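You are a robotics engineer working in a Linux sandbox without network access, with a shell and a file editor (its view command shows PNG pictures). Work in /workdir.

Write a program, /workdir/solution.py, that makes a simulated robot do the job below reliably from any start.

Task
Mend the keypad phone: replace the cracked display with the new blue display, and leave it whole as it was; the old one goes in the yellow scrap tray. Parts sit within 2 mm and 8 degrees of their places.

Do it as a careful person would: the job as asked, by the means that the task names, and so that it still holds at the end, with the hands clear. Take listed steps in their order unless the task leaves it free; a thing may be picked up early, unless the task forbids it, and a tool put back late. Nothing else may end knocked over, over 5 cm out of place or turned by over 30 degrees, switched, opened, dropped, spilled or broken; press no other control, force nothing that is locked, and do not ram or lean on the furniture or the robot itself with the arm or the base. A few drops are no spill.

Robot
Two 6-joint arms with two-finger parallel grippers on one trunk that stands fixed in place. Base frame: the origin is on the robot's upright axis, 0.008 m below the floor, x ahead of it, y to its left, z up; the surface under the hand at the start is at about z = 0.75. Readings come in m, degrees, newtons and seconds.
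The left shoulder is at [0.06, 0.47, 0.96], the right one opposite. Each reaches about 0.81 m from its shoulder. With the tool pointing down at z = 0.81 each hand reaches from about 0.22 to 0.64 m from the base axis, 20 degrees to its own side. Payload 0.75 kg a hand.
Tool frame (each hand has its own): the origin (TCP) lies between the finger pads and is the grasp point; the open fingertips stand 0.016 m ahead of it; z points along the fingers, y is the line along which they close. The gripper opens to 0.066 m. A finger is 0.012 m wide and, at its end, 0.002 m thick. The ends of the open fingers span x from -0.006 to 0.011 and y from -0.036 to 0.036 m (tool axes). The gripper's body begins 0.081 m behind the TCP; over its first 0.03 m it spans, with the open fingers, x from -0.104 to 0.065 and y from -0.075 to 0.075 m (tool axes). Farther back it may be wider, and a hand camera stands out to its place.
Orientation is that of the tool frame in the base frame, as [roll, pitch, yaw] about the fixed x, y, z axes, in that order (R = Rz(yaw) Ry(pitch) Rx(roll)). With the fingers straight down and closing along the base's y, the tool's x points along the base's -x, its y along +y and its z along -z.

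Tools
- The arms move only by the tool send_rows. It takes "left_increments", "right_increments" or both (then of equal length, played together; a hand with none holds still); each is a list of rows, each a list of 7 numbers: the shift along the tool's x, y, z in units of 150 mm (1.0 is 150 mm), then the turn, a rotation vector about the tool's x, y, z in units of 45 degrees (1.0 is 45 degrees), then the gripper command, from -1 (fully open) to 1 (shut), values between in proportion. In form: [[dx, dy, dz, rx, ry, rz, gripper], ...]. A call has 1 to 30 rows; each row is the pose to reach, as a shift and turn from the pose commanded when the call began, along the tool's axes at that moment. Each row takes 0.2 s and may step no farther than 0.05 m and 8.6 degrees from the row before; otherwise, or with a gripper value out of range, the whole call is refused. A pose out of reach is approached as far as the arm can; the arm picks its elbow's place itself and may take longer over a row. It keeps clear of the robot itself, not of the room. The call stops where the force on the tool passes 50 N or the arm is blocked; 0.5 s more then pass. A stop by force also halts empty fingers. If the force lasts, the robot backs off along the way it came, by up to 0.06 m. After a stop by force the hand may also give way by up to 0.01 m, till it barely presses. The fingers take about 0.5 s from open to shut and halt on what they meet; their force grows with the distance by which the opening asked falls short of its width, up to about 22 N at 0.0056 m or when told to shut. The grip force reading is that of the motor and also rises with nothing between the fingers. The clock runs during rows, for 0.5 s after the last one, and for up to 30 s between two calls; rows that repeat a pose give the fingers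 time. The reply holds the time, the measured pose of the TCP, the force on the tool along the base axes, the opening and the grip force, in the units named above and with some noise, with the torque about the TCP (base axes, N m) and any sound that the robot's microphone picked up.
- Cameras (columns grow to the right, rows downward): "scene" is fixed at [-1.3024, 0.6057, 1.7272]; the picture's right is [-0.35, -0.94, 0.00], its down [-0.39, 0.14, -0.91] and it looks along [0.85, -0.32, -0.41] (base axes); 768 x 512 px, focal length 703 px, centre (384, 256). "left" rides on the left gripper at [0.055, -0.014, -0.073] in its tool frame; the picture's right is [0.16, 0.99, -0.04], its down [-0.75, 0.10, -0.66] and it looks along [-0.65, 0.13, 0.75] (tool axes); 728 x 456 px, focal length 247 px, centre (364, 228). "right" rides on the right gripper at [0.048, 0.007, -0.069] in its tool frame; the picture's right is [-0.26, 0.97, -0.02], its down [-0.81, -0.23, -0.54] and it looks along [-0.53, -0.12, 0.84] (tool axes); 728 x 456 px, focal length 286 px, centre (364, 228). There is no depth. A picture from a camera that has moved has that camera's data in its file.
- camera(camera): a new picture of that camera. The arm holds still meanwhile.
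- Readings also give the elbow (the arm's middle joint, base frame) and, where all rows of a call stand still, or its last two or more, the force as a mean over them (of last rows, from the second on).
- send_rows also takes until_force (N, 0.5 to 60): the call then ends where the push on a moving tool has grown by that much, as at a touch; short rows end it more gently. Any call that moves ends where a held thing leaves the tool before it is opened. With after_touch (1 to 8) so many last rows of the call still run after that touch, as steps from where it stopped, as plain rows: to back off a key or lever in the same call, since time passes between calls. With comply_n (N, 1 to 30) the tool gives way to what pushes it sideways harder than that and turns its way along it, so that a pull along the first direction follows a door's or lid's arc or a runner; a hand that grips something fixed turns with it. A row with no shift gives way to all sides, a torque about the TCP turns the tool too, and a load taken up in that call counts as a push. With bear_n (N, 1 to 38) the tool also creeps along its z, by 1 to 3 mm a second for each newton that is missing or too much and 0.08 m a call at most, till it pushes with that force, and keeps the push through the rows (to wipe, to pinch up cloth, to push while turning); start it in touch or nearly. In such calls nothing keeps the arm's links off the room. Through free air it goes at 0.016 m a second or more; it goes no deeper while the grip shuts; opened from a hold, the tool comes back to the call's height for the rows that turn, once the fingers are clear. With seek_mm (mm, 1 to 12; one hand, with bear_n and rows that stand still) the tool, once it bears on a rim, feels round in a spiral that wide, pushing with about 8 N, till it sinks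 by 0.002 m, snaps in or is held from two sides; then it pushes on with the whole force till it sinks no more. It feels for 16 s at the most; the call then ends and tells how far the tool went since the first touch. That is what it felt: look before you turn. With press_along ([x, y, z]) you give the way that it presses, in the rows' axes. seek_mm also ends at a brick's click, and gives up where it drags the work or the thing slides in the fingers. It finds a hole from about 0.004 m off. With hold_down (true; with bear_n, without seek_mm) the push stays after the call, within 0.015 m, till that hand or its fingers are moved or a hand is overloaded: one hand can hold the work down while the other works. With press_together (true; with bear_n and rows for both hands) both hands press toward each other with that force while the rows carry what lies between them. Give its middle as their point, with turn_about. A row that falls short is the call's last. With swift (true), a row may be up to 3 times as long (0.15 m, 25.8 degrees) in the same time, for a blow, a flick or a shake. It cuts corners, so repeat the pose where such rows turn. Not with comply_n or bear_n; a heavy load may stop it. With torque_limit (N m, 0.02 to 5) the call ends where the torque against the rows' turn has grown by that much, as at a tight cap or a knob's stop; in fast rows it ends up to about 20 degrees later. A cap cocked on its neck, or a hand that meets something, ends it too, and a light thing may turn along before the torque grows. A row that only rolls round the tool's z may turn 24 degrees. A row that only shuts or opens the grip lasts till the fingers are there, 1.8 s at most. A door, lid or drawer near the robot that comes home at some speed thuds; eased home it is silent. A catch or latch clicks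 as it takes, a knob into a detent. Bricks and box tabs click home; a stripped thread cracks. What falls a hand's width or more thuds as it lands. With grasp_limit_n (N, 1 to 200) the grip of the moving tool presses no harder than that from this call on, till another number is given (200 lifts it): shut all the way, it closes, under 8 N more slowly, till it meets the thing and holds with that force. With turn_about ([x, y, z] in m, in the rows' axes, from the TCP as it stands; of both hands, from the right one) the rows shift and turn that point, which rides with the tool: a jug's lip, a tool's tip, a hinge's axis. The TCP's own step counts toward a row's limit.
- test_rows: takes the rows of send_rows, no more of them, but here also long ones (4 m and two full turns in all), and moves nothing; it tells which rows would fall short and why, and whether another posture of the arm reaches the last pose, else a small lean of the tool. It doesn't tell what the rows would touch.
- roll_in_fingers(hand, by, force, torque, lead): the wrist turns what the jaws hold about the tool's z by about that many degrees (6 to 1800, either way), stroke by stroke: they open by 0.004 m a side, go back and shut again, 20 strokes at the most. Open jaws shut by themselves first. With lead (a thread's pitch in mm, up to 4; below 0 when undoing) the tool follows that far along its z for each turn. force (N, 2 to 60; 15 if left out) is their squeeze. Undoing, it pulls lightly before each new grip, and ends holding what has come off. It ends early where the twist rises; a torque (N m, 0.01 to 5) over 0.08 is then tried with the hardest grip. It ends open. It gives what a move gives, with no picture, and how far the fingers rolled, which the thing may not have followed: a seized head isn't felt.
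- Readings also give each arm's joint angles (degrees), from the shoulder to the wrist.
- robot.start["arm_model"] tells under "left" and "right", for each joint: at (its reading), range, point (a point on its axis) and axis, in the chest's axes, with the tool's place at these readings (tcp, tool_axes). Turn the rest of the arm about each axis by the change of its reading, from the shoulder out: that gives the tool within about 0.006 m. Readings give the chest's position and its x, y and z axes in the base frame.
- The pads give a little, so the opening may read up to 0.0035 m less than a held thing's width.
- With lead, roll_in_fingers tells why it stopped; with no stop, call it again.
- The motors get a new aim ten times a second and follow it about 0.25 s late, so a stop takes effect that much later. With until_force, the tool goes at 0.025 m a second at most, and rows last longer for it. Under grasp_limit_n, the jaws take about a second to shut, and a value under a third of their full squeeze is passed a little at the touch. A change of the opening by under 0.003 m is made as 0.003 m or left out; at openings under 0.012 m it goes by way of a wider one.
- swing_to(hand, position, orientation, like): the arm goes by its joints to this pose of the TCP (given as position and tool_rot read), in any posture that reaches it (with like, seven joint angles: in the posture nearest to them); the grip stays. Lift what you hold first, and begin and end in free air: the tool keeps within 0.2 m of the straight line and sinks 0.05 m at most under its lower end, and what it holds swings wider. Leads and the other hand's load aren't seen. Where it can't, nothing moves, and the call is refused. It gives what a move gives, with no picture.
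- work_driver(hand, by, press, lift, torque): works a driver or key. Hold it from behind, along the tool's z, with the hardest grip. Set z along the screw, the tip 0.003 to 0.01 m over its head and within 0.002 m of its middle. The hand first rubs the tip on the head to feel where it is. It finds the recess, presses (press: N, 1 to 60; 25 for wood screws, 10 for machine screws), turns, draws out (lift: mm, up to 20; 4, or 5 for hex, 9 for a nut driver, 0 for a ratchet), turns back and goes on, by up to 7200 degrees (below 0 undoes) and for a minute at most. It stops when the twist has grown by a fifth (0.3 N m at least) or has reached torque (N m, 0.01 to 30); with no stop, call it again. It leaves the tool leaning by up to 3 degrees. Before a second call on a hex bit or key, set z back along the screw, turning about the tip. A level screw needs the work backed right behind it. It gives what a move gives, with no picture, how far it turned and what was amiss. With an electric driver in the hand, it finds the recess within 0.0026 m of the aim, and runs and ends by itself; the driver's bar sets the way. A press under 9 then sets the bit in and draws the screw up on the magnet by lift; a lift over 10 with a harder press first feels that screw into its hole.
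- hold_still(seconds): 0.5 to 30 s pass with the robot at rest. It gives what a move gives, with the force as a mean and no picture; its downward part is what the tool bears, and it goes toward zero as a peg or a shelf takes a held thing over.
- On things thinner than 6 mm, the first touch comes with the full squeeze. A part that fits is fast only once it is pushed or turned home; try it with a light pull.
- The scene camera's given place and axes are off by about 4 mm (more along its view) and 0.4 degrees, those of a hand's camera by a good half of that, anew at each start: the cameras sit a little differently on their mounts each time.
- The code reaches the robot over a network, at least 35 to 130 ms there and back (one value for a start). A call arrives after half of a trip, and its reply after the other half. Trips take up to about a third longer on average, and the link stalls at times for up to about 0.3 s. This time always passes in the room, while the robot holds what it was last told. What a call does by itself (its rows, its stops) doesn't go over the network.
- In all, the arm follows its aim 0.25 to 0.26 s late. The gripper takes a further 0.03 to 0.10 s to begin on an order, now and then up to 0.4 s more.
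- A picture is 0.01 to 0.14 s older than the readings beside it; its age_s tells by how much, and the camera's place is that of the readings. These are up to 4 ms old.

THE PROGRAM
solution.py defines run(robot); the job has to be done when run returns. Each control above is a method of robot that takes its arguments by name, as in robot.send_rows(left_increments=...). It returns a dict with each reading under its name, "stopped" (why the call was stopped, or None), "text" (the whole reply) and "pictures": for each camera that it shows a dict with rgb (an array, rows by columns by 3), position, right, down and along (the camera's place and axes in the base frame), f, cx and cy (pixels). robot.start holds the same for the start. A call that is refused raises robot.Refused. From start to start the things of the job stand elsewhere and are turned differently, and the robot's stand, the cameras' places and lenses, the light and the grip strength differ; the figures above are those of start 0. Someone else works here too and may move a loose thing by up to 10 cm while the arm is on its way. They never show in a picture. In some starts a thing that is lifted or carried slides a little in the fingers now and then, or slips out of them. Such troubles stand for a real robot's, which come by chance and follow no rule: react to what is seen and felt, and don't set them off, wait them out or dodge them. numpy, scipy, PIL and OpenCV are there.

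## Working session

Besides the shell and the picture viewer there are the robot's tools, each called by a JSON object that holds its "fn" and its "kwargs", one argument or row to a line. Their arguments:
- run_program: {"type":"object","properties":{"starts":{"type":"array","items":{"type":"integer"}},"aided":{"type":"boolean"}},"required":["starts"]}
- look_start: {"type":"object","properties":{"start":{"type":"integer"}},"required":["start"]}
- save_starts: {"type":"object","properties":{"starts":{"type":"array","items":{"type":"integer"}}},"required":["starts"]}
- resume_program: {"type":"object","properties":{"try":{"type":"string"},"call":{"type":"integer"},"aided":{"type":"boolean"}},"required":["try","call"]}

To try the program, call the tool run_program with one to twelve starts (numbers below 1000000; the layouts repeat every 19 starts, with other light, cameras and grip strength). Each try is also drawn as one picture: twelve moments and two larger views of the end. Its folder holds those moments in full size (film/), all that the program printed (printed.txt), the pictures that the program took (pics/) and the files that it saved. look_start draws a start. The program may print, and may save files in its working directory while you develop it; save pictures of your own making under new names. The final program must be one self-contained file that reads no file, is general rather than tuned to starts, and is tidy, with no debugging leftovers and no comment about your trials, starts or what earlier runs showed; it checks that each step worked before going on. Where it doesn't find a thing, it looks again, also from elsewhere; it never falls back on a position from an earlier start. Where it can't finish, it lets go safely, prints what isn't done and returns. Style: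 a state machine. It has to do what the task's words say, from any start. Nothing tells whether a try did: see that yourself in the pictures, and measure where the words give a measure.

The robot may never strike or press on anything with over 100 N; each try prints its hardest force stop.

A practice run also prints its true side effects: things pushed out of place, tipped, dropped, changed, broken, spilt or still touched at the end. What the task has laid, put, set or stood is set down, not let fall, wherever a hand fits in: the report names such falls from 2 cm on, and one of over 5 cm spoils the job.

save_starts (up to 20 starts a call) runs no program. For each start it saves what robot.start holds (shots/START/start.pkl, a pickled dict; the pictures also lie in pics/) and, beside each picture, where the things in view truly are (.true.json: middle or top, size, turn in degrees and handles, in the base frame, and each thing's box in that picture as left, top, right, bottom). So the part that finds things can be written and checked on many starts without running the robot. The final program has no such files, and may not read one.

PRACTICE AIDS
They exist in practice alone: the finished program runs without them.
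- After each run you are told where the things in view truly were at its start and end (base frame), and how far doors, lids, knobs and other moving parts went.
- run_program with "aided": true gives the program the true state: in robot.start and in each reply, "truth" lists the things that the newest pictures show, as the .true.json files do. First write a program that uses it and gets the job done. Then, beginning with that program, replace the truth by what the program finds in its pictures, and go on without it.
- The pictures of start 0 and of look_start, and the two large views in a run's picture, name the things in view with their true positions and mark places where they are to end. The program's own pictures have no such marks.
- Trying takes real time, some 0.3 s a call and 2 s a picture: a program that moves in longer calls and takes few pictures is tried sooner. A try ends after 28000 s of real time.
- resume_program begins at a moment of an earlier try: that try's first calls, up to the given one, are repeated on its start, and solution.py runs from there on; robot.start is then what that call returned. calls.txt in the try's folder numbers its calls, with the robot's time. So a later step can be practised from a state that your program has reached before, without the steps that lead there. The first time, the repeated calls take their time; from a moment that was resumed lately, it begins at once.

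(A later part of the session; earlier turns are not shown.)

```bash
cd /workdir && cat src/a_geom.py src/d_view.py src/f_table.py
```

```text
import contextlib
import copy
import enum
import functools
import itertools
import re

import cv2
import numpy as np
from scipy.spatial.transform import Rotation

MM = 0.001
DEG = np.pi / 180


class Setback(Exception):
    """A step did not work out, but may be tried again."""


class NoWay(Setback):
    """A move was left out, since the arm can't make it."""


class Lost(Setback):
    """A part is not where it was thought to be."""


# ---------------------------------------------------------------- geometry
# Poses are 4 x 4 matrices; most helpers also take whole stacks of them.

inv = np.linalg.inv
norm = np.linalg.norm


def pose(axes=np.eye(3), origin=np.zeros(3)):
    axes, origin = np.asarray(axes, float), np.asarray(origin, float)
    out = np.zeros(np.broadcast_shapes(axes.shape[:-2], origin.shape[:-1]) + (4, 4))
    out[..., :3, :3], out[..., :3, 3], out[..., 3, 3] = axes, origin, 1
    return out


def rotation(vector):
    vector = np.asarray(vector, float)
    return Rotation.from_rotvec(vector.reshape(-1, 3)).as_matrix().reshape(vector.shape + (3,))


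def square_axes(rows):
    return Rotation.from_matrix(np.array(rows, float).T).as_matrix()


def shift(x=0.0, y=0.0, z=0.0):
    return pose(origin=[x, y, z])


def spin(x=0.0, y=0.0, z=0.0):
    return pose(rotation([x, y, z]))


def origin_of(frame):
    return frame[..., :3, 3]


def yaw_of(frame):
    return np.arctan2(frame[1, 0], frame[0, 0])


def tilt_of(frame):
    return np.arccos(np.clip(frame[2, 2], -1, 1))


def levelled(frame):
    return shift(*origin_of(frame)) @ spin(z=yaw_of(frame))


def carried(frame, points):
    return points @ np.swapaxes(frame[..., :3, :3], -1, -2) + frame[..., None, :3, 3]


def nudged(frame, step):
    """The frame shifted by step[:3] and turned about its own origin by step[3:]."""
    return pose(rotation(step[..., 3:]) @ frame[..., :3, :3], origin_of(frame) + step[..., :3])


def gap(start, goal):
    """The step that nudges start onto goal."""
    turn = Rotation.from_matrix(goal[:3, :3] @ start[:3, :3].T).as_rotvec()
    return np.concatenate([origin_of(goal) - origin_of(start), turn])


def crossing(eyes, points):
    """The point nearest to the rays from these eyes through these points."""
    rays = (points - eyes) / norm(points - eyes, axis=1, keepdims=True)
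    across = np.eye(3) - rays[:, :, None] * rays[:, None]
    return np.linalg.solve(across.sum(0), np.einsum("nij,nj->i", across, eyes))


def wrapped(angle):
    return (angle + np.pi) % (2 * np.pi) - np.pi


def robust_fit(misses, values, spread, width, rounds):
    """Values that bring misses(values), in pixels, near zero.

    Misses far beyond width are ignored; each value is expected within its spread of zero.
    """
    for _ in range(rounds):
        miss = misses(values)
        slope = np.stack([(misses(values + 1e-3 * d) - miss) * 1e3 for d in np.diag(spread)])
        weighted = slope * 4 / (1 + (miss / width) ** 2) ** 2
        values = values - spread * np.linalg.solve(weighted @ slope.T + np.eye(len(values)),
                                                   weighted @ miss + values / spread)
    return values


# ---------------------------------------------------------------- pictures

LOG_FLOOR = 12      # added to grey levels before their logarithm is taken


class Sighting:
    """Where a shape was fitted, the share of it in view, and the share of that which matched."""

    def __init__(self, frame, in_view, matched):
        self.frame, self.in_view, self.matched = frame, in_view, matched

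    def __bool__(self):
        return bool(self.in_view > 0.4 and self.matched > 0.55)


class View:
    """One picture of a hand camera."""

    def __init__(self, arm, picture):
        self.arm, self.opening = arm, arm.opening
        self.joints = arm.solve(camera_frame(picture) @ inv(arm.mount), arm.joints)
        self.rgb = cv2.GaussianBlur(np.asarray(picture["rgb"], np.float32), (0, 0), 0.6)
        self.log = np.log(self.rgb + LOG_FLOOR)
        self.focal = picture["f"]
        self.centre = np.array([picture["cx"], picture["cy"]]) - 0.5
        self.refresh()

    def refresh(self):
        """Take over the arm's present calibration, and mask the fingers."""
        self.hand = self.arm.hand_at(self.joints)
        self.eye = self.hand @ self.arm.eye_in_hand()
        self.clear = np.zeros(self.rgb.shape[:2], np.float32)
        self.clear[4:-4, 4:-4] = 1
        for side in (1, -1):
            self.mask(carried(self.hand, finger_corners(self.opening, side, 75 * MM)))

    def mask(self, points):
        hull = cv2.convexHull(np.clip(self.project(points), -3000, 3000).astype(np.int32))
        cv2.fillConvexPoly(self.clear, hull, 0)
        cv2.polylines(self.clear, [hull], True, 0, 7)

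    def project(self, points, eye=None):
        local = carried(inv(self.eye if eye is None else eye), points)
        return self.centre + self.focal * local[..., :2] / np.maximum(local[..., 2:], MM)

    def cast(self, pixels, height):
        """Where the rays through these pixels meet a level plane."""
        rays = np.c_[(pixels - self.centre) / self.focal, np.ones(len(pixels))] @ self.eye[:3, :3].T
        return origin_of(self.eye) + rays * (height - self.eye[2, 3]) / np.minimum(rays[:, 2:], -1e-3)

    @staticmethod
    def sample(image, pixels):
        flat = pixels.reshape(-1, 2).astype(np.float32)
        sheet = np.resize(flat, (len(flat) // 1024 + 1, 1024, 2))
        values = cv2.remap(image, sheet, None, cv2.INTER_LINEAR, borderMode=cv2.BORDER_REPLICATE)
        return values.reshape((-1,) + image.shape[2:])[:len(flat)].reshape(pixels.shape[:-1] + image.shape[2:])

    def colours(self, points):
        """Which of the points are in view, and the logarithms of their red, green and blue."""
        pixels = self.project(points)
        return self.sample(self.clear, pixels) > 0.99, np.moveaxis(self.sample(self.log, pixels), -1, 0)

    def glass(self, frame):
        """How streaky and how blue a display's glass looks."""
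        seen, (red, _, blue) = self.colours(carried(frame, GLASS))
        if not seen.any():
            return 0.0, 0.0
        streaks = cv2.morphologyEx(cv2.blur(red, (2, 2)), cv2.MORPH_TOPHAT, np.ones((7, 7), np.uint8))
        return np.percentile(streaks[seen], 90), np.median((blue - red)[seen])

    def trace(self, shape, frame):
        """The shape's edge points, their pixels, and the outward direction at each."""
        eye = inv(frame) @ self.eye
        points = shape.seen_from(origin_of(eye))
        pixels = self.project(points, eye)
        along = self.project(points + shape.along * MM, eye) - pixels
        outward = along[..., ::-1] * [-1, 1] / (norm(along, axis=-1, keepdims=True) + 1e-9)
        return points, pixels, outward

    def likeness(self, shape, frames, slack):
        """For each frame, the mean contrast across the shape's edges, slack pixels to each side."""
        _, pixels, outward = self.trace(shape, frames)
        step = self.sample(self.log, pixels - slack * outward) - self.sample(self.log, pixels + slack * outward)
        contrast = np.clip(np.sum(step * shape.hues, -1), -0.3, 1)
        return np.where(self.sample(self.clear, pixels) > 0.5, contrast, 0.15).mean(-1)

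    def blackness(self):
        """Two measures of black against green for each pixel. Gold counts as black."""
        log = cv2.blur(self.log, (3, 3))
        red, green, blue = np.moveaxis(log, -1, 0)
        black = -log.max(-1) - 1.5 * np.ptp(log, axis=-1)
        gold = cv2.dilate(np.uint8((green - blue > 0.3) & (red - green > 0.1)), np.ones((2, 2)))
        return np.dstack([np.where(gold, np.percentile(black, 90), black) / 0.3, np.minimum(red - green, 0.1) / 0.12])

    def blots(self, ring, core, frames):
        """For each frame, up to 1: how much blacker all the core's points are than the ring round them."""
        pixels = self.trace(ring, frames)[1]
        least = self.sample(self.blackness, self.project(carried(frames, core))).min(-2, keepdims=True)
        contrast = np.clip(least - self.sample(self.blackness, pixels), -0.5, 1).mean(-1)
        return np.where(self.sample(self.clear, pixels) > 0.5, contrast, 0.2).mean(-1)

    def edges(self, shape, frame, slack):
        """The true edges within slack pixels of the shape's, and how many of these are in view."""
        points, pixels, outward = self.trace(shape, frame)
        way = np.arange(-2 * slack - 6, 2 * slack + 7) / 2
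        line = pixels[:, None] + way[:, None] * outward[:, None]
        beside = outward[:, None, ::-1] * [-1, 1]
        colour = sum(self.sample(self.rgb, line + k * beside) for k in (-1, 0, 1)) / 3
        level = np.sum(np.log(colour + LOG_FLOOR) * shape.hues[:, None], -1)
        step = (level[:, 3:-9] - level[:, 9:-3]) * (1 - 0.5 * (way[6:-6] / slack) ** 2)
        best = step.argmax(1) + 6
        near = colour[np.arange(len(best))[:, None], best[:, None] + np.arange(-5, 6)]
        change = np.sum((near[:, 2:] - near[:, :-2]) * (near[:, 8:9] - near[:, 2:3]), -1)
        change = np.maximum(change - 0.4 * change[:, 2:-2].max(1, keepdims=True), 0) + 1e-9
        offset = way[best] + change @ np.arange(-2, 2.5, 0.5) / change.sum(1)
        visible = self.sample(self.clear, pixels) > 0.99
        sharp = visible & (step.max(1) > 0.22)
        return Edges(self, points[sharp], (pixels + offset[:, None] * outward)[sharp], outward[sharp]), visible.sum()

    def fit(self, shape, guess, spread, slacks=(8, 5, 3, 2, 2)):
        """Fit a shape near a guess; spread holds the expected errors: across, in height, in tilt, in yaw."""
        spread = np.array(spread)[[0, 0, 1, 2, 2, 3]]
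        step = np.zeros(6)
        for slack in slacks:
            edges, visible = self.edges(shape, nudged(guess, step), slack)
            step = robust_fit(lambda s: edges.misses(inv(nudged(guess, s)) @ self.eye),
                              step, spread, slack ** 1.3 / 3, 3)
        frame = nudged(guess, step)
        hits = np.sum(np.abs(edges.misses(inv(frame) @ self.eye)) < 1)
        return Sighting(frame, visible / len(shape.points), hits / max(visible, 1))

    def search(self, shape, key, heights, near, radius, spread):
        """Look for a level shape. key gives the hue, middle and breadth of a patch on it."""
        hue, anchor, breadth = key
        span = int(1.8 * breadth * self.focal / max(self.eye[2, 3] - max(heights), 0.06)) + 4
        response = cv2.morphologyEx(cv2.blur(self.log @ np.float32(hue), (3, 3)), cv2.MORPH_TOPHAT,
                                    np.ones((span, span), np.uint8)) * self.clear
        pixels = np.argwhere(response > 0.15)[np.argsort(-response[response > 0.15]), ::-1]
        turns = rotation(np.arange(0, 360, 5)[:, None] * [0, 0, DEG])
        order = np.argsort(np.arange(len(shape.points)) * 0.618034 % 1)
        leads = []
        for height in heights:
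            spots = self.cast(pixels, height)
            spots = spots[norm(spots[:, :2] - near[:2], axis=1) < radius]
            if not len(spots):
                continue
            cells = np.round(spots[:, :2] / (3 * MM)) @ [1, 1000]
            spots = spots[np.sort(np.unique(cells, return_index=True)[1])[:1500]]
            frames = pose(turns, spots[:, None] - turns @ anchor).reshape(-1, 4, 4)
            for count, kept in ((10, 3000), (40, 200), (len(order), 1)):
                distance = norm(origin_of(frames) - origin_of(self.eye), axis=1)
                slack = np.maximum(2 * MM * self.focal / distance, 1.8)[:, None, None]
                score = self.likeness(shape[order[:count]], frames, slack)
                frames = frames[np.argsort(-score)[:kept]]
            leads.append((score.max(), frames[0]))
        leads.sort(key=lambda lead: -lead[0])
        found = [self.fit(shape, frame, spread, (5, 4, 3, 2, 2)) for _, frame in leads[:3]]
        return max(found, key=lambda s: (bool(s), s.matched * s.in_view ** 0.3), default=None)


class Edges:
    """Points of a shape, with the edges that were found for them in a view."""

    def __init__(self, view, points, pixels, outward):
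        self.view, self.points, self.pixels, self.outward = view, points, pixels, outward

    def misses(self, eye, scale=1.0):
        return np.sum((self.view.project(self.points * scale, eye) - self.pixels) * self.outward, -1)


def camera_frame(picture):
    return pose(square_axes([picture["right"], picture["down"], picture["along"]]), picture["position"])


def finger_corners(opening, side, length):
    """A finger's far, inner edge from above down to the tip, and its near, outer edge back up."""
    far, near, outer = np.array([(-4.9, -0.13, 0), (4.9, -0.13, 0), (4.9, 2.0, 0)]) * MM
    corners = np.array([far + np.multiply((-0.35, 0.095, -1), length), far, near,
                        outer, outer + np.multiply((0.205, 0.43, -1), length)])
    return (corners + [0, opening / 2, 0]) * [1, side, 1]


def finger_shape(opening):
    points, along = [], []
    for side in (1, -1):
        corners = finger_corners(opening, side, 20 * MM)
        for first in (0, 1, 3):
            edge = corners[first + 1] - corners[first]
            points += [corners[first] + share * edge for share in np.linspace(0.15, 0.85, 10)]
            along += [-side * edge / norm(edge)] * 10
    return Shape(np.array(points), np.array(along), np.tile(DARK, (60, 1)), np.zeros(60))


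# ---------------------------------------------------------------- the table

CELL = 4 * MM
TRAY_SIZE = np.array([105, 80, 20]) * MM
TRAY_FLOOR = 4 * MM


def yellowness(red, green, blue):
    """1 for the tray's yellow, 0 for glare, -1 for any other colour."""
    yellow = (np.minimum(red, green) - blue > 0.35) & (np.abs(red - green - 0.15) < 0.3)
    return np.where(yellow, 1, np.where(red > np.log(245 + LOG_FLOOR), 0, -1))


def box_mean(cells, size, yaw):
    """For each cell, the mean over a box of this size and yaw around it."""
    reach = np.arange(-25, 26) * CELL
    local = np.stack(np.meshgrid(reach, reach, indexing="ij"), -1) @ spin(z=yaw)[:2, :2]
    box = np.all(np.abs(local) <= size[:2] / 2, -1)
    return cv2.filter2D(np.float32(cells), -1, np.float32(box) / box.sum(), borderType=cv2.BORDER_CONSTANT)


class Table:
    """A map of the table top: where it is bare, and where it is yellow."""

    def __init__(self, height):
        self.height = height
        x, y = np.meshgrid(np.arange(0.18, 0.68, CELL), np.arange(-0.6, 0.6, CELL), indexing="ij")
        self.points = np.stack([x, y, np.full_like(x, height)], -1)
        self.forget()

    def forget(self):
        self.bare = np.zeros(self.points.shape[:2], bool)
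        self.yellow = np.zeros(self.points.shape[:2])

    def colours(self, view, height):
        seen, colours = view.colours(self.points + [0, 0, height])
        steep = norm(self.points - origin_of(view.eye), axis=-1) < 1.7 * (view.eye[2, 3] - self.height)
        return seen & steep, colours

    def note_bare(self, view):
        seen, (red, green, _) = self.colours(view, 0)
        if seen.any():
            greenish = seen & (green - red > np.percentile((green - red)[seen], 85) - 0.11)
            self.bare |= greenish & (green > np.median(green[greenish]) - 0.7)

    def note_yellow(self, view):
        votes = []
        for height in (TRAY_FLOOR, TRAY_SIZE[2]):
            seen, colours = self.colours(view, height)
            votes.append(seen * yellowness(*colours))
        votes = np.min(votes, axis=0)
        self.yellow = np.where(votes != 0, votes, self.yellow)

    def top(self):
        """The cells within the outline of the largest stretch of bare table."""
        outlines, _ = cv2.findContours(cv2.medianBlur(np.uint8(self.bare), 7), cv2.RETR_LIST, cv2.CHAIN_APPROX_SIMPLE)
        cells = np.zeros(self.bare.shape, np.uint8)
        if outlines:
            cv2.fillConvexPoly(cells, cv2.convexHull(max(outlines, key=cv2.contourArea)), 1)
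        return cells > 0

    def under(self, frame, size):
        local = carried(inv(levelled(frame)), self.points)
        return np.all(np.abs(local[..., :2]) <= size[:2] / 2, -1)

    def tray(self):
        """The middle of the tray's floor, with x along its long side; None if it is not on the map."""
        yaws = np.arange(0, 180, 10) * DEG
        yellow = np.where(self.top(), self.yellow, -1)
        scores = np.array([box_mean(yellow, TRAY_SIZE, yaw) for yaw in yaws])
        if scores.max() < 0.3:
            return None
        turn, row, column = np.nonzero(scores > scores.max() - 0.04)
        yaw = np.angle(np.exp(2j * yaws[turn]).sum()) / 2
        return shift(*self.points[row, column].mean(0)) @ shift(z=TRAY_FLOOR) @ spin(z=yaw)

    def spots(self, size, taken):
        """Poses on the table at which a box of this size finds room."""
        free = (cv2.medianBlur(np.uint8(self.bare), 3) > 0) & self.top() & ~taken
        return np.concatenate([pose(spin(z=yaw)[:3, :3], self.points[box_mean(free, size, yaw) > 0.999])
                               for yaw in np.arange(-90, 91, 15) * DEG])
```

```bash
cd /workdir && cat src/e_arm.py
```

```text
# ---------------------------------------------------------------- an arm

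JOINTS = [0, 1, 3, 4, 5, 6]
FULL_OPENING = 0.066
TIP = shift(3.0 * MM, 0, 15.1 * MM)          # the hand's frame: between the very ends of the fingers
DOWN = spin(y=np.pi)
GRIPPER_CORNERS = np.array([(-107, 0, -110), (62, 0, -110), (35, 75, -110), (35, -75, -110)]) * MM
TRUNK_FRONT, TRUNK_TOP = 0.175, 0.84
# Calibration: joint offsets, sag under gravity, and the camera's error on its mount.
CALIBRATION_SPREAD = np.array([2 * DEG] * 6 + [1 * DEG] * 3 + [3 * MM] * 3 + [0.3 * DEG] * 3)
# A joint comes to rest about DROOP off its aim, and short of it by PLAY in the direction it was going.
DROOP = np.radians([0, 0.7, -0.2, 0, 0.1, 0])
PLAY = np.radians([0.13, 0.8, 0.25, 0.22, 0.2, 0.2])
STIFFNESS = np.array([150, 300, 250, 100, 200, 10])     # N m per radian
# Turns per metre of rise for the joints that an upright move would leave idle within their play.
IDLE_TURNS = np.radians([16, 0, -40, 0, 0, 24])
RUN_UP = 14 * MM
STEP = 2 * MM


def box_edges(low, high):
    """Points along the edges of a box."""
    grid = np.array(list(itertools.product(*map(np.linspace, low, high, np.int32((high - low) / 0.02) + 2))))
    return grid[np.sum((grid == low) | (grid == high), axis=1) >= 2]


class Arm:
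    """Kinematics, calibration and basic moves. Poses are those of the fingertips, as they truly are."""

    def __init__(self, robot, name, sounds):
        self.robot, self.name, self.sounds = robot, name, sounds
        start = robot.start
        model = start["arm_model"][name]
        chest = pose(square_axes(start["chest axes"]), start["chest position"])
        axes = np.array(model["axis"])[JOINTS] @ chest[:3, :3].T
        self.axes = axes / norm(axes, axis=1, keepdims=True)
        self.pivots = carried(chest, np.array(model["point"])[JOINTS])
        self.limits = np.radians(model["range"])[JOINTS]
        self.zero = np.radians(model["at"])[JOINTS]
        self.rest = chest @ pose(square_axes(model["tool_axes"]), model["tcp"]) @ TIP
        self.wrist = carried(inv(self.rest), self.pivots[4:5])
        self.length = norm(self.pivots[2] - self.pivots[1]) + norm(self.pivots[4] - self.pivots[2])
        self.calibration, self.base = np.zeros(15), np.eye(4)
        self.joints = self.zero
        self.read(start)
        self.aim, self.grip, self.droop = self.joints, -1.0, DROOP
        self.goal = self.foot = self.rise = self.give = None
        self.mount = inv(self.forward(self.joints)) @ camera_frame(start["pictures"][name])

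    # Kinematics

    def forward(self, joints):
        turns = rotation((joints - self.zero)[..., None] * self.axes)
        links = pose(turns, self.pivots - np.einsum("...ij,...j->...i", turns, self.pivots))
        hand = self.rest
        for joint in range(5, -1, -1):
            hand = links[..., joint, :, :] @ hand
        return hand

    def jacobian(self, joints):
        hands = self.forward(joints + 1e-5 * np.eye(7, 6))
        turns = Rotation.from_matrix(hands[:6, :3, :3] @ hands[6, :3, :3].T).as_rotvec()
        return np.hstack([origin_of(hands[:6]) - origin_of(hands[6]), turns]).T * 1e5

    def solve(self, hand, joints):
        for _ in range(30):
            error = gap(self.forward(joints), hand)
            if np.abs(error).max() < 1e-6:
                break
            slope = self.jacobian(joints)
            step = np.linalg.solve(slope.T @ slope + 1e-4 * np.eye(6), slope.T @ error)
            joints = joints + step * min(1, 0.25 / (np.abs(step[:5]).max() + 1e-9))
        return np.append(joints[:5], wrapped(joints[5]))

    def sag(self, joints, calibration):
        levers = np.sin(np.cumsum(joints[..., [1, 2, 4]], -1))
        moments = levers @ [[0.7, 0, 0], [0.5, 1, 0], [0.1, 0.2, 1]]
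        return calibration[:6] + (moments * calibration[6:9]) @ np.eye(6)[[1, 2, 4]]

    def hand_at(self, joints):
        return self.base @ self.forward(joints + self.sag(joints, self.calibration))

    def joints_for(self, hand, near=None):
        near = self.joints if near is None else near
        true = self.solve(inv(self.base) @ hand, near)
        return true - self.sag(true - self.sag(true, self.calibration), self.calibration)

    def eye_in_hand(self, calibration=None):
        calibration = self.calibration if calibration is None else calibration
        return nudged(self.mount, calibration[..., 9:])

    @property
    def hand(self):
        return self.hand_at(self.joints)

    @property
    def shoulder(self):
        return carried(self.base, self.pivots)[1]

    def spare_reach(self, hand):
        return self.length - norm(carried(hand, self.wrist)[..., 0, :] - self.shoulder, axis=-1)

    def strain(self, hands):
        """How awkward each of these poses is for fine work; infinite where it can't be done."""
        outward = (origin_of(hands) - self.shoulder)[..., :2]
        twist = np.abs(wrapped(np.arctan2(-hands[..., 1, 0], -hands[..., 0, 0])
                               - np.arctan2(outward[..., 1], outward[..., 0])))
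        spare = self.spare_reach(hands)
        clear = carried(hands, GRIPPER_CORNERS)[..., 0].min(-1) > TRUNK_FRONT + 15 * MM
        return np.where(clear & (spare > 20 * MM) & (twist < 163 * DEG),
                        (40 * MM / np.maximum(spare, MM)) ** 2 + (1 + hands[..., 0, 0]), np.inf)

    def boxes(self):
        """The low and high corners of boxes round the hand's fingers, camera, rail, motor, bracket and wrist."""
        half, eye = self.opening / MM / 2, origin_of(self.mount) / MM
        return np.array([[(-23, -half - 26, -92), (18, half + 26, -50)], [eye - 12, eye + (12, 12, 5)],
                         [(-22, -75, -111), (18, 75, -91)], [(-42, -16, -150), (10, 16, -111)],
                         [(-113, -21, -146), (-50, 21, -105)], [(-28, -28, -235), (26, 28, -150)]]) * MM

    def elbow_room(self, hands, other, floor):
        """For each pose, how far the hand stays from the other hand, from the trunk and above a floor."""
        points = carried(hands, np.vstack([box_edges(*box) for box in self.boxes()]))
        theirs = carried(inv(other.hand), points)
        gaps = [np.maximum(low - theirs, theirs - high).max(-1) for low, high in other.boxes()]
        trunk = np.maximum(points[..., 0] - TRUNK_FRONT, points[..., 2] - TRUNK_TOP)
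        if hands.ndim == 2: print('    room', np.min(gaps) / MM // 1, trunk.min() / MM // 1, (points[..., 2].min() - floor) / MM // 1)  #DEV
        return np.min(gaps + [trunk - 5 * MM, points[..., 2] - floor], axis=(0, -1))

    def way_beside(self, other, point, floor):
        """Poses that bring the fingertips in from the side and down on a point under the other hand, or None."""
        angles = list(itertools.product(range(-90, 91, 10), range(-60, -34, 5), range(-30, 31, 15)))
        ends = pose(Rotation.from_euler("ZYZ", angles, degrees=True).as_matrix(), point) @ DOWN
        ends = ends[self.spare_reach(ends) > 20 * MM]
        stops = np.array([(0, 130, 30), (0, 85, 25), (0, 40, 22), (0, 0, 20), (0, 0, 0)]) * MM
        stops = pose(origin=stops * [1, np.sign(self.shoulder[1]), 1])
        rooms = np.min([self.elbow_room(stop @ ends, other, floor) for stop in stops], axis=0)
        options = []
        for end, room in zip(ends[rooms > 0], rooms[rooms > 0]):
            joints = self.joints_for(end)
            free = np.min(np.diff(self.limits)[:, 0] / 2 - np.abs(joints - self.limits.mean(1)))
            margins = np.array([room / (3 * MM), free / DEG - 1, joints[4] / DEG / 3 - 3, 15 - abs(joints[3]) / DEG / 10])
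            if margins.min() > 0:
                options.append((np.sum(margins ** -2), end))
        for _, end in sorted(options, key=lambda option: option[0])[:40]:
            aims = np.array([self.joints_for(stop @ end) - self.droop for stop in (*stops, shift(z=-8 * MM))])
            if self.allowed(self.rows(self.forward(self.aim), self.forward(aims))):
                print('    brace', np.round(Rotation.from_matrix((end @ DOWN)[:3, :3]).as_euler('ZYZ', degrees=True) * [1, -1, 1] + [180, 0, 180] + 180) % 360 - 180, 'cost %.2f' % _, 'rank', sum(o[0] < _ for o in options), np.round(self.joints_for(end) / DEG)); self.elbow_room(end, other, floor)  #DEV
                return stops @ end
        return None

    # Talking to the robot

    def read(self, reply):
        name = self.name
        axes = Rotation.from_euler("xyz", reply[name + "_tool_rot"], degrees=True).as_matrix()
        self.joints = self.solve(pose(axes, reply[name + "_position"]) @ TIP,
                                 np.radians(reply[name + "_joint angles"])[JOINTS])
        self.force = np.array(reply[name + "_contact_force"])
        self.opening = reply[name + "_grip_width"]

    def listen(self, reply):
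        self.sounds += re.findall("snap|pop", str(reply.get("heard")))

    def look(self):
        reply = self.robot.camera(camera=self.name)
        self.listen(reply)
        return View(self, reply["pictures"][self.name])

    def rows(self, start, hands):
        steps = TIP @ inv(start) @ hands @ inv(TIP)
        turns = Rotation.from_matrix(steps[:, :3, :3]).as_rotvec() / (45 * DEG)
        return {self.name + "_increments": np.c_[origin_of(steps) / 0.15, turns, [self.grip] * len(steps)].tolist()}

    def allowed(self, rows):
        return "every row is in reach" in self.robot.test_rows(**rows)["text"]

    def send(self, hands, aim):
        """Run through these poses, one a row; the last belongs to the joint angles aim."""
        last = self.forward(self.aim)
        for chunk in np.array_split(np.array(hands), (len(hands) + 21) // 22):
            if not self.allowed(self.rows(last, chunk)):
                self.aim = self.solve(last, self.joints)
                raise NoWay(f"the {self.name} arm can't reach there")
            reply = self.robot.send_rows(**self.rows(last, chunk))
            self.read(reply)
            self.listen(reply)
            if reply["stopped"] or "out of reach" in reply["text"]:
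                self.aim = self.joints
                raise Setback(f"the {self.name} arm was stopped: {reply['stopped'] or 'out of reach'}")
            last = chunk[-1]
        self.aim = aim

    # Moves

    def steer(self, *aims):
        """Run through these joint aims, one a row; a long step is cut into several."""
        rows = []
        for last, aim in zip((self.aim,) + aims, aims):
            step = gap(self.forward(last), self.forward(aim))
            rows.extend(np.linspace(last, aim, int(max(norm(step[:3]) / 0.04, norm(step[3:]) / (7 * DEG))) + 2)[1:])
        self.send(self.forward(np.array(rows)), aims[-1])

    def glide(self, aim, pace):
        """Go straight to new joint aims, pace metres a row, turning the wrist the way its limits allow."""
        ends = origin_of(self.forward(np.array([self.aim, aim])))
        axes = self.forward(np.linspace(self.aim, aim, 21))[:, :3, :3]
        turn = 20 * Rotation.from_matrix(axes[1:] @ np.swapaxes(axes[:-1], 1, 2)).magnitude().max()
        count = int(max(norm(ends[1] - ends[0]) / pace, turn / (7 * DEG))) + 2
        hands = pose(self.forward(np.linspace(self.aim, aim, count))[:, :3, :3], np.linspace(*ends, count))
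        self.send(list(hands[1:]) + [hands[-1]], aim)

    def go(self, hand, pace=0.03):
        """Go to a pose, to within a few mm."""
        if self.spare_reach(hand) < 5 * MM:
            raise NoWay(f"the {self.name} arm can't reach there")
        goal = self.joints_for(hand)
        aim = goal - self.droop + np.clip(goal - self.joints, -PLAY, PLAY)
        self.glide(np.clip(aim, self.limits[:, 0] + DEG, self.limits[:, 1] - DEG), pace)

    def set_fingers(self, opening):
        self.grip = float(np.clip(1 - 2 * opening / FULL_OPENING, -1, 1))
        self.steer(*[self.aim] * 4)

    def open_wide(self):
        if self.grip > -1:
            self.set_fingers(FULL_OPENING)

    # Fine moves, along the upright line through a goal

    def aim_at(self, goal):
        self.goal, self.foot = goal, self.joints_for(goal)
        slope = self.jacobian(self.foot)
        self.give = slope[2] / STIFFNESS
        self.rise = IDLE_TURNS.copy()
        self.rise[[1, 3, 4]] = np.linalg.solve(slope[:3, [1, 3, 4]], [0, 0, 1] - slope[:3] @ IDLE_TURNS)
        if tilt_of(goal @ DOWN) > 35 * DEG or norm(slope[3:] @ self.rise) > 0.2 * DEG / MM:
            self.rise = np.linalg.solve(slope, np.eye(6)[2])

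    @property
    def height(self):
        return self.hand[2, 3] - self.goal[2, 3]

    @property
    def off_line(self):
        return norm(gap(self.hand, self.goal)[:2])

    def on_line(self, height, way):
        """The aim that brings the hand to this height, going up (way 1) or down (way -1)."""
        return self.foot + height * self.rise - self.droop + way * PLAY * np.sign(self.rise)

    def settle(self, height, tolerance, engaged=-np.inf, tries=6):
        """Come down to this height, the same way each time, and learn the droop until the line is met.

        A hand that has got below the height engaged stays there.
        """
        for attempt in range(tries):
            if self.off_line > 5 * MM or abs(self.height - height) > RUN_UP:
                self.glide(self.on_line(height + RUN_UP, 1), 0.02)
            self.steer(*[self.on_line(height + share * RUN_UP, 1) for share in (0.3, 0.7, 1)],
                       *[self.on_line(height + share * RUN_UP, -1) for share in np.linspace(1, 0, 8)])
            error = self.joints - self.foot - height * self.rise
            self.droop = self.droop + np.clip(error, -DEG, DEG) * (0.7 if self.off_line > 1.5 * MM else 0.3)
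            dbg('settle', self, height)  #DEV
            met = self.off_line < tolerance * (1 + attempt / tries) and abs(self.height - height) < 2 * MM
            if met or self.height < engaged:
                break

    def creep(self, height, force):
        """Go to this height in short steps, leaning straight on what is in the way with up to this force."""
        way, effort = np.sign(height - self.height), 0.0
        while way * (height - self.height) > 0.6 * MM and effort < force + 5:
            start = self.height
            step = min(way * (height - start) / 2, STEP)
            self.steer(self.on_line(start + way * step, way) + way * effort * self.give)
            dbg('creep %.1f' % effort, self, start + way * step)  #DEV
            if way * (self.height - start) > 0.25 * MM:
                effort *= 0.8
            elif -way * self.force[2] < force:
                effort += 0.6 + min(effort / 2, 2.5)
            else:
                break

    def ease(self):
        """Take the push off the hand where it stands."""
        self.steer(self.joints - self.droop - 0.5 * PLAY * np.sign(self.rise))

    def vantage(self, point, distance, yaw, lean=0.0, roll=0.0):
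        """A pose that shows the point between the fingertips; it gives way as reach and trunk demand."""
        eye = origin_of(self.eye_in_hand())
        ahead = eye + ([6 * MM, 0, 0] - eye) * (1 - distance / eye[2])
        hand = spin(z=yaw) @ spin(x=roll) @ spin(y=-lean) @ DOWN @ shift(*-ahead)
        axis = np.cross(point - self.shoulder, [0, 0, 1])
        for tilt in np.arange(0, 45, 2) * DEG:
            leaning = pose(rotation(axis / norm(axis) * tilt), point) @ hand
            if self.spare_reach(leaning) > 25 * MM:
                break
        return shift(max(TRUNK_FRONT + 15 * MM - carried(leaning, GRIPPER_CORNERS)[:, 0].min(), 0)) @ leaning

    # Calibration

    def finger_edges(self, views):
        """The open fingers' outline, which stands out in the mean of several views."""
        mean = copy.copy(views[0])
        mean.rgb = np.mean([view.rgb for view in views], axis=0)
        mean.log, mean.clear = np.log(mean.rgb + LOG_FLOOR), np.ones_like(mean.clear)
        shape = finger_shape(mean.opening)
        offsets = np.array(list(itertools.product(range(-6, 7), range(-6, 7), range(-14, 15, 2)))) * MM
        frames = mean.eye @ pose(origin=offsets) @ inv(mean.eye) @ mean.hand
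        guess = frames[mean.likeness(shape, frames, 2.0).argmax()]
        sighting = mean.fit(shape, guess, (3 * MM, 3 * MM, 0.4 * DEG, 0.4 * DEG), (3, 2, 2))
        if not sighting:
            raise Setback(f"the {self.name} camera doesn't show its fingers clearly")
        return mean.edges(shape, sighting.frame, 2)[0]

    def calibrate(self, views, frames, shape):
        """Adjust joints and camera until all views agree on one level shape. Gives its pose and growth."""
        edges = [view.edges(shape, frame, 2)[0] for view, frame in zip(views, frames)]
        fingers = self.finger_edges(views)
        joints = np.array([view.joints for view in views])
        start = levelled(inv(self.base) @ frames[-1])

        def unpack(values):
            calibration, step, growth, wobble = np.split(values, [15, 19, 21])
            frame = nudged(start, np.r_[step[:3], 0, 0, step[3]])
            return calibration, frame, 1 + growth[[0, 0, 1]], wobble.reshape(-1, 6)

        def misses(values):
            calibration, frame, growth, wobble = unpack(values)
            eye = self.eye_in_hand(calibration)
            eyes = inv(frame) @ self.forward(joints + self.sag(joints, calibration) + wobble) @ eye
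            return np.concatenate([e.misses(at, growth) for e, at in zip(edges, eyes)] + [fingers.misses(eye)])

        spread = np.r_[CALIBRATION_SPREAD, [0.1] * 6, [0.06 * DEG] * joints.size]
        values = np.r_[self.calibration, np.zeros(len(spread) - 15)]
        for width in (200, 1):
            values = robust_fit(misses, values, spread, width, 3)
        if np.median(np.abs(misses(values))) > 0.6:
            raise Setback(f"the views of the {self.name} camera don't agree")
        self.calibration, frame, growth, _ = unpack(values)
        self.residual = np.median(np.abs(misses(values)))  #DEV
        self.base = np.eye(4)
        for view in views:
            view.refresh()
        return frame, growth
```

```bash
cd /workdir && cat dev/resume.py dev/x10.py dev/ed.py && cat dev/env.py | head -70 && cat dev/t58.py && grep -n "Setback\|fingers" runs/042_start136/dev.txt | head -8 && grep -n -B6 -m1 "get down" runs/042_start137/dev.txt | cut -c1-150
```

```text
# resume.py RUN CALL [xN] : dev build that restores the Job at that call; dev/xN.py may define exp(J,state)
import sys,pickle,zlib,base64,os
d=pickle.load(open(f'/workdir/runs/{sys.argv[1]}/log.pkl','rb')); c=int(sys.argv[2])
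blob=base64.b64encode(zlib.compress(pickle.dumps((d['calls'][0][2],c,d['snaps'][c])))).decode()
body=open(f'/workdir/dev/{sys.argv[3]}.py').read() if len(sys.argv)>3 else 'def exp(J,s): J.run()\n'
open('/workdir/dev/xr.py','w').write(body+f'BLOB={blob!r}\ndef main(robot): exp(*restore(BLOB))\n'); os.system('/workdir/dev/build.sh xr')
# drop the clamp on its way out, then take pictures round the receiver
exec_src=None
def dropper(J,seed,which):
    rng=np.random.default_rng(seed); S=dict(left=None,done=False)
    travel=Job.travel; send=Arm.send
    def tr(s,goal,*a,**k):
        if s.holding() and s.part is s.clamp and not S['done'] and s.place is which:
            S['done']=True; S['left']=int(rng.integers(5,8+norm(gap(s.arm.hand,goal)[:3])/0.02))
        travel(s,goal,*a,**k)
    def sd(s,hands,aim):
        if S['left'] is None or s is not J.arm: return send(s,hands,aim)
        if S['left']>=min(len(hands),24):
            S['left']=max(S['left']-len(hands),0); return send(s,hands,aim)
        k=S['left']; S['left']=None
        hs=np.array((list(hands)+[hands[-1]]*2)[:k+2]); hs=np.concatenate([hs,hs[-1:],hs[-1:]])
        rows=s.rows(s.forward(s.aim),hs)
        for r in list(rows.values())[0][k:]: r[6]=1-2*(s.opening+8*MM)/FULL_OPENING
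        rep=s.robot.send_rows(**rows); s.read(rep); s.listen(rep); s.aim=s.solve(hs[-1],s.joints)
        s.look(); print('  DROP #%d'%(len(REC.calls)-1),J.part.name,'at',origin_of(inv(J.phone)@s.hand)/MM); truths('clamp','receiver')
        s.grip=1-2*s.opening/FULL_OPENING; s.go(shift(z=8*MM)@s.hand); s.set_fingers(0)
        raise Setback('dropped')
    Job.travel=tr; Arm.send=sd
def main(robot):
    global STOP
    seed=int(abs(robot.start['left_position'][0])*1e4+robot.start['pictures']['left']['f']*100)
    J=Job(robot); dropper(J,seed,Place.TABLE if seed%2 else Place.PHONE); J.run()
def sub(p,a,b,n=1):
    p='/workdir/'+{'job':'src/g_job.py','arm':'src/e_arm.py','view':'src/d_view.py','things':'src/c_things.py','table':'src/f_table.py','geom':'src/a_geom.py','shapes':'src/b_shapes.py','hook':'dev/hook.py'}.get(p,p)
    s=open(p).read(); assert a in s,(p,a); open(p,'w').write(s.replace(a,b) if n==0 else s.replace(a,b,n))
import glob, pickle, json, time, sys, numpy as np, cv2
np.set_printoptions(precision=3, suppress=True, linewidth=200)
for _f in sorted(glob.glob('/workdir/src/[a-y]_*.py')): exec(compile(open(_f).read(),_f,'exec'))
class Fake:
    class Refused(Exception): pass
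    def __init__(s,start): s.start=start
    def test_rows(s,**k): return {'text':'every row is in reach'}
def save(fn,ims,cols):
    ims=list(ims)
    while len(ims)%cols: ims.append(np.zeros_like(ims[0]))
    cv2.imwrite(fn,np.vstack([np.hstack(ims[i:i+cols]) for i in range(0,len(ims),cols)])[...,::-1])
def draw(v,items,size=500,margin=25,mask=True):
    """items: (shape, frame); crop around them, rotated 180"""
    P=[v.trace(s,f)[1] for s,f in items]; A=np.clip(np.vstack(P),0,[727,455]) if P else np.array([[150,0],[600,450]])
    c=(A.min(0)+A.max(0))/2; h=(A.max(0)-A.min(0)).max()/2+margin; k=size/2/h
    M=np.array([[-k,0,size/2+k*c[0]],[0,-k,size/2+k*c[1]]])
    im=255*(v.rgb/255)**0.75
    if mask: im[...,2]+=(1-v.clear)*50
    im=cv2.warpAffine(np.clip(im,0,255).astype(np.uint8),M,(size,size),flags=cv2.INTER_CUBIC)
    for p,col in zip(P,[(0,255,255),(255,0,255),(255,255,0),(0,0,255)]*3):
        for q in p@M[:,:2].T+M[:,2]:
            if abs(q).max()<3000: cv2.circle(im,(int(q[0]*16),int(q[1]*16)),14,col,-1,cv2.LINE_AA,4)
    return im
def label(im,t): cv2.putText(im,t,(3,14),0,0.5,(255,255,0),1,cv2.LINE_AA); return im
def shot(s):
    d=pickle.load(open(f'/workdir/shots/{s}/start.pkl','rb')); T={}
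    for f in glob.glob(f'/workdir/shots/{s}/pics/*.true.json'):
        j=json.load(open(f)); j=j if isinstance(j,list) else [v for v in j.values() if isinstance(v,list)][0]
        for t in j: T[t['name']]=t
    return d,T
def fmt(g): return ' '.join(f'{x:6.2f}' for x in np.r_[g[:3]/MM,g[3:]/DEG])
class Log:
    def __init__(s,run):
        s.dir=glob.glob(f'/workdir/runs/{run}')[0]; s.d=pickle.load(open(s.dir+'/log.pkl','rb')); s.calls=s.d['calls']; s.fits=s.d['fits']; s.start=s.calls[0][2]
        s.cams=[i for i,c in enumerate(s.calls) if c[0]=='camera']
    def file(s,i,h):
        fs=sorted([f for f in glob.glob(s.dir+'/pics/*.png') if '/000_' not in f],key=lambda f:int(f.split('/')[-1].split('_')[0]))
        return fs[s.cams.index(i)-len(s.cams)] if i else f'{s.dir}/pics/000_{h}.png'
    def picture(s,i,h):
        p=dict(s.calls[i][2]['pictures'][h]); p['rgb']=cv2.imread(s.file(i,h))[...,::-1]; return p
    def view(s,i,h=None,cal=True):
        h=h or s.calls[i][1]['camera']; a=Arm(Fake(s.start),h,[]); a.read([c[2] for c in s.calls[:i+1] if h+'_position' in c[2]][-1])
        f=[f for f in s.fits if f['arm']==h]
        if cal and f: a.calibration=f[-1]['cal']; a.base=f[-1]['base']
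        return View(a,s.picture(i,h))
    def fitview(s,f):
        v=s.view(f['call'],f['arm']); v.arm.calibration=f['cal']; v.arm.base=f['base']; v.refresh(); return v,Shape(*[np.float64(x) for x in f['shape']])
    def truth(s,i):
        T={}
        for c in s.calls[:i+1]:
            if c[2].get('pictures'):
                for t in c[2].get('truth') or []: T[t['name']]=t
        return T
def joints_log(L,h):
    a=Arm(Fake(L.start),h,[]); T=a.forward(a.joints); aim=a.joints; out=[]
    for i,(n,kw,rep) in enumerate(L.calls):
        if n!='send_rows' or h+'_increments' not in kw: continue
        r=np.array(kw[h+'_increments'][-1]); T=T@pose(rotation(r[3:6]*45*DEG),r[:3]*0.15); q0=a.joints; a.read(rep); aim=a.solve(T,a.joints)
        out.append((i,a.joints/DEG,(a.joints-q0)/DEG,(aim-a.joints)/DEG,a.force,len(kw[h+'_increments'])))
    return out
exec(open('/workdir/dev/env.py').read())
truths=lambda *a:None; ims=[]
for s in range(134,142):
    L=Log('041_start%d'%s); S=L.d['snaps']; j=S[max(S)]['job']; p=Receiver(j['scale']); T=L.truth(10**5); t=T['gold mesh receiver']; b=T['keypad phone body']
    c=carried(j['phone']@inv(shift(*b['centre'][:2],b['foot_top_z'][1])@spin(z=(b['yaw']+90)*DEG)),np.array([t['centre'][:2]+t['foot_top_z'][1:]]))[0]
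    print(s,c/MM,t['yaw']+90,t['tilt'],'on table z %.1f'%((j['table'][1]+p.size[2])/MM))
    point=np.append(S[max(S)]['parts'][5]['frame'][:2,3],j['table'][1]+p.size[2]); reach=0.12; t0=time.time()
    views=[L.view(i) for i in L.cams[-4:-2]]
    for f in itertools.islice(p.candidates(point+np.mgrid[-reach:reach:2 * MM, -reach:reach:2 * MM, :26 * MM:4 * MM].reshape(3, -1).T,[L.view(i) for i in L.cams[-7:-4]]),3):
        print('       close %.2f'%p.likeness(p.locate(f,views),views))
219:Setback: dropped
238:Setback: the fingers don't get down beside the display clamp
255:Setback: the fingers don't get down beside the display clamp
270:Setback: the fingers don't get down beside the display clamp
289:Setback: the fingers don't get down beside the display clamp
312:Setback: the fingers don't get down beside the display clamp
328:Setback: the fingers don't get down beside the display clamp
341:Setback: the fingers don't get down beside the display clamp
214-        . 485 settle 10.6 [-0.4 0.3 11.3 | 0.4 0.3 -0.3] [-0.5 -0.2  1.8]
215-    #486 take [0.3 -0.2 -0.1 | 0.1 -0.2 -0.1] view 1.00 match 0.99
216-        . 488 settle 6.6 [1.1 0.1 8.1 | -0.2 -0.0 -0.1] [ 0.6 -0.8  1.3]
217-        . 490 settle 6.6 [0.9 -0.1 7.8 | 0.1 -0.2 -0.1] [ 0.5 -0.4  3.8]
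218-        . 492 settle 6.6 [0.3 -0.7 7.7 | 0.2 -0.2 -0.3] [ 0.7 -0.9  4.2]
219-        . 496 creep 0.0 5.6 [0.5 -1.8 7.6 | -0.2 -0.2 -0.1] [0.  0.2 5.9]
220:Setback: the fingers don't get down beside the display clamp
```

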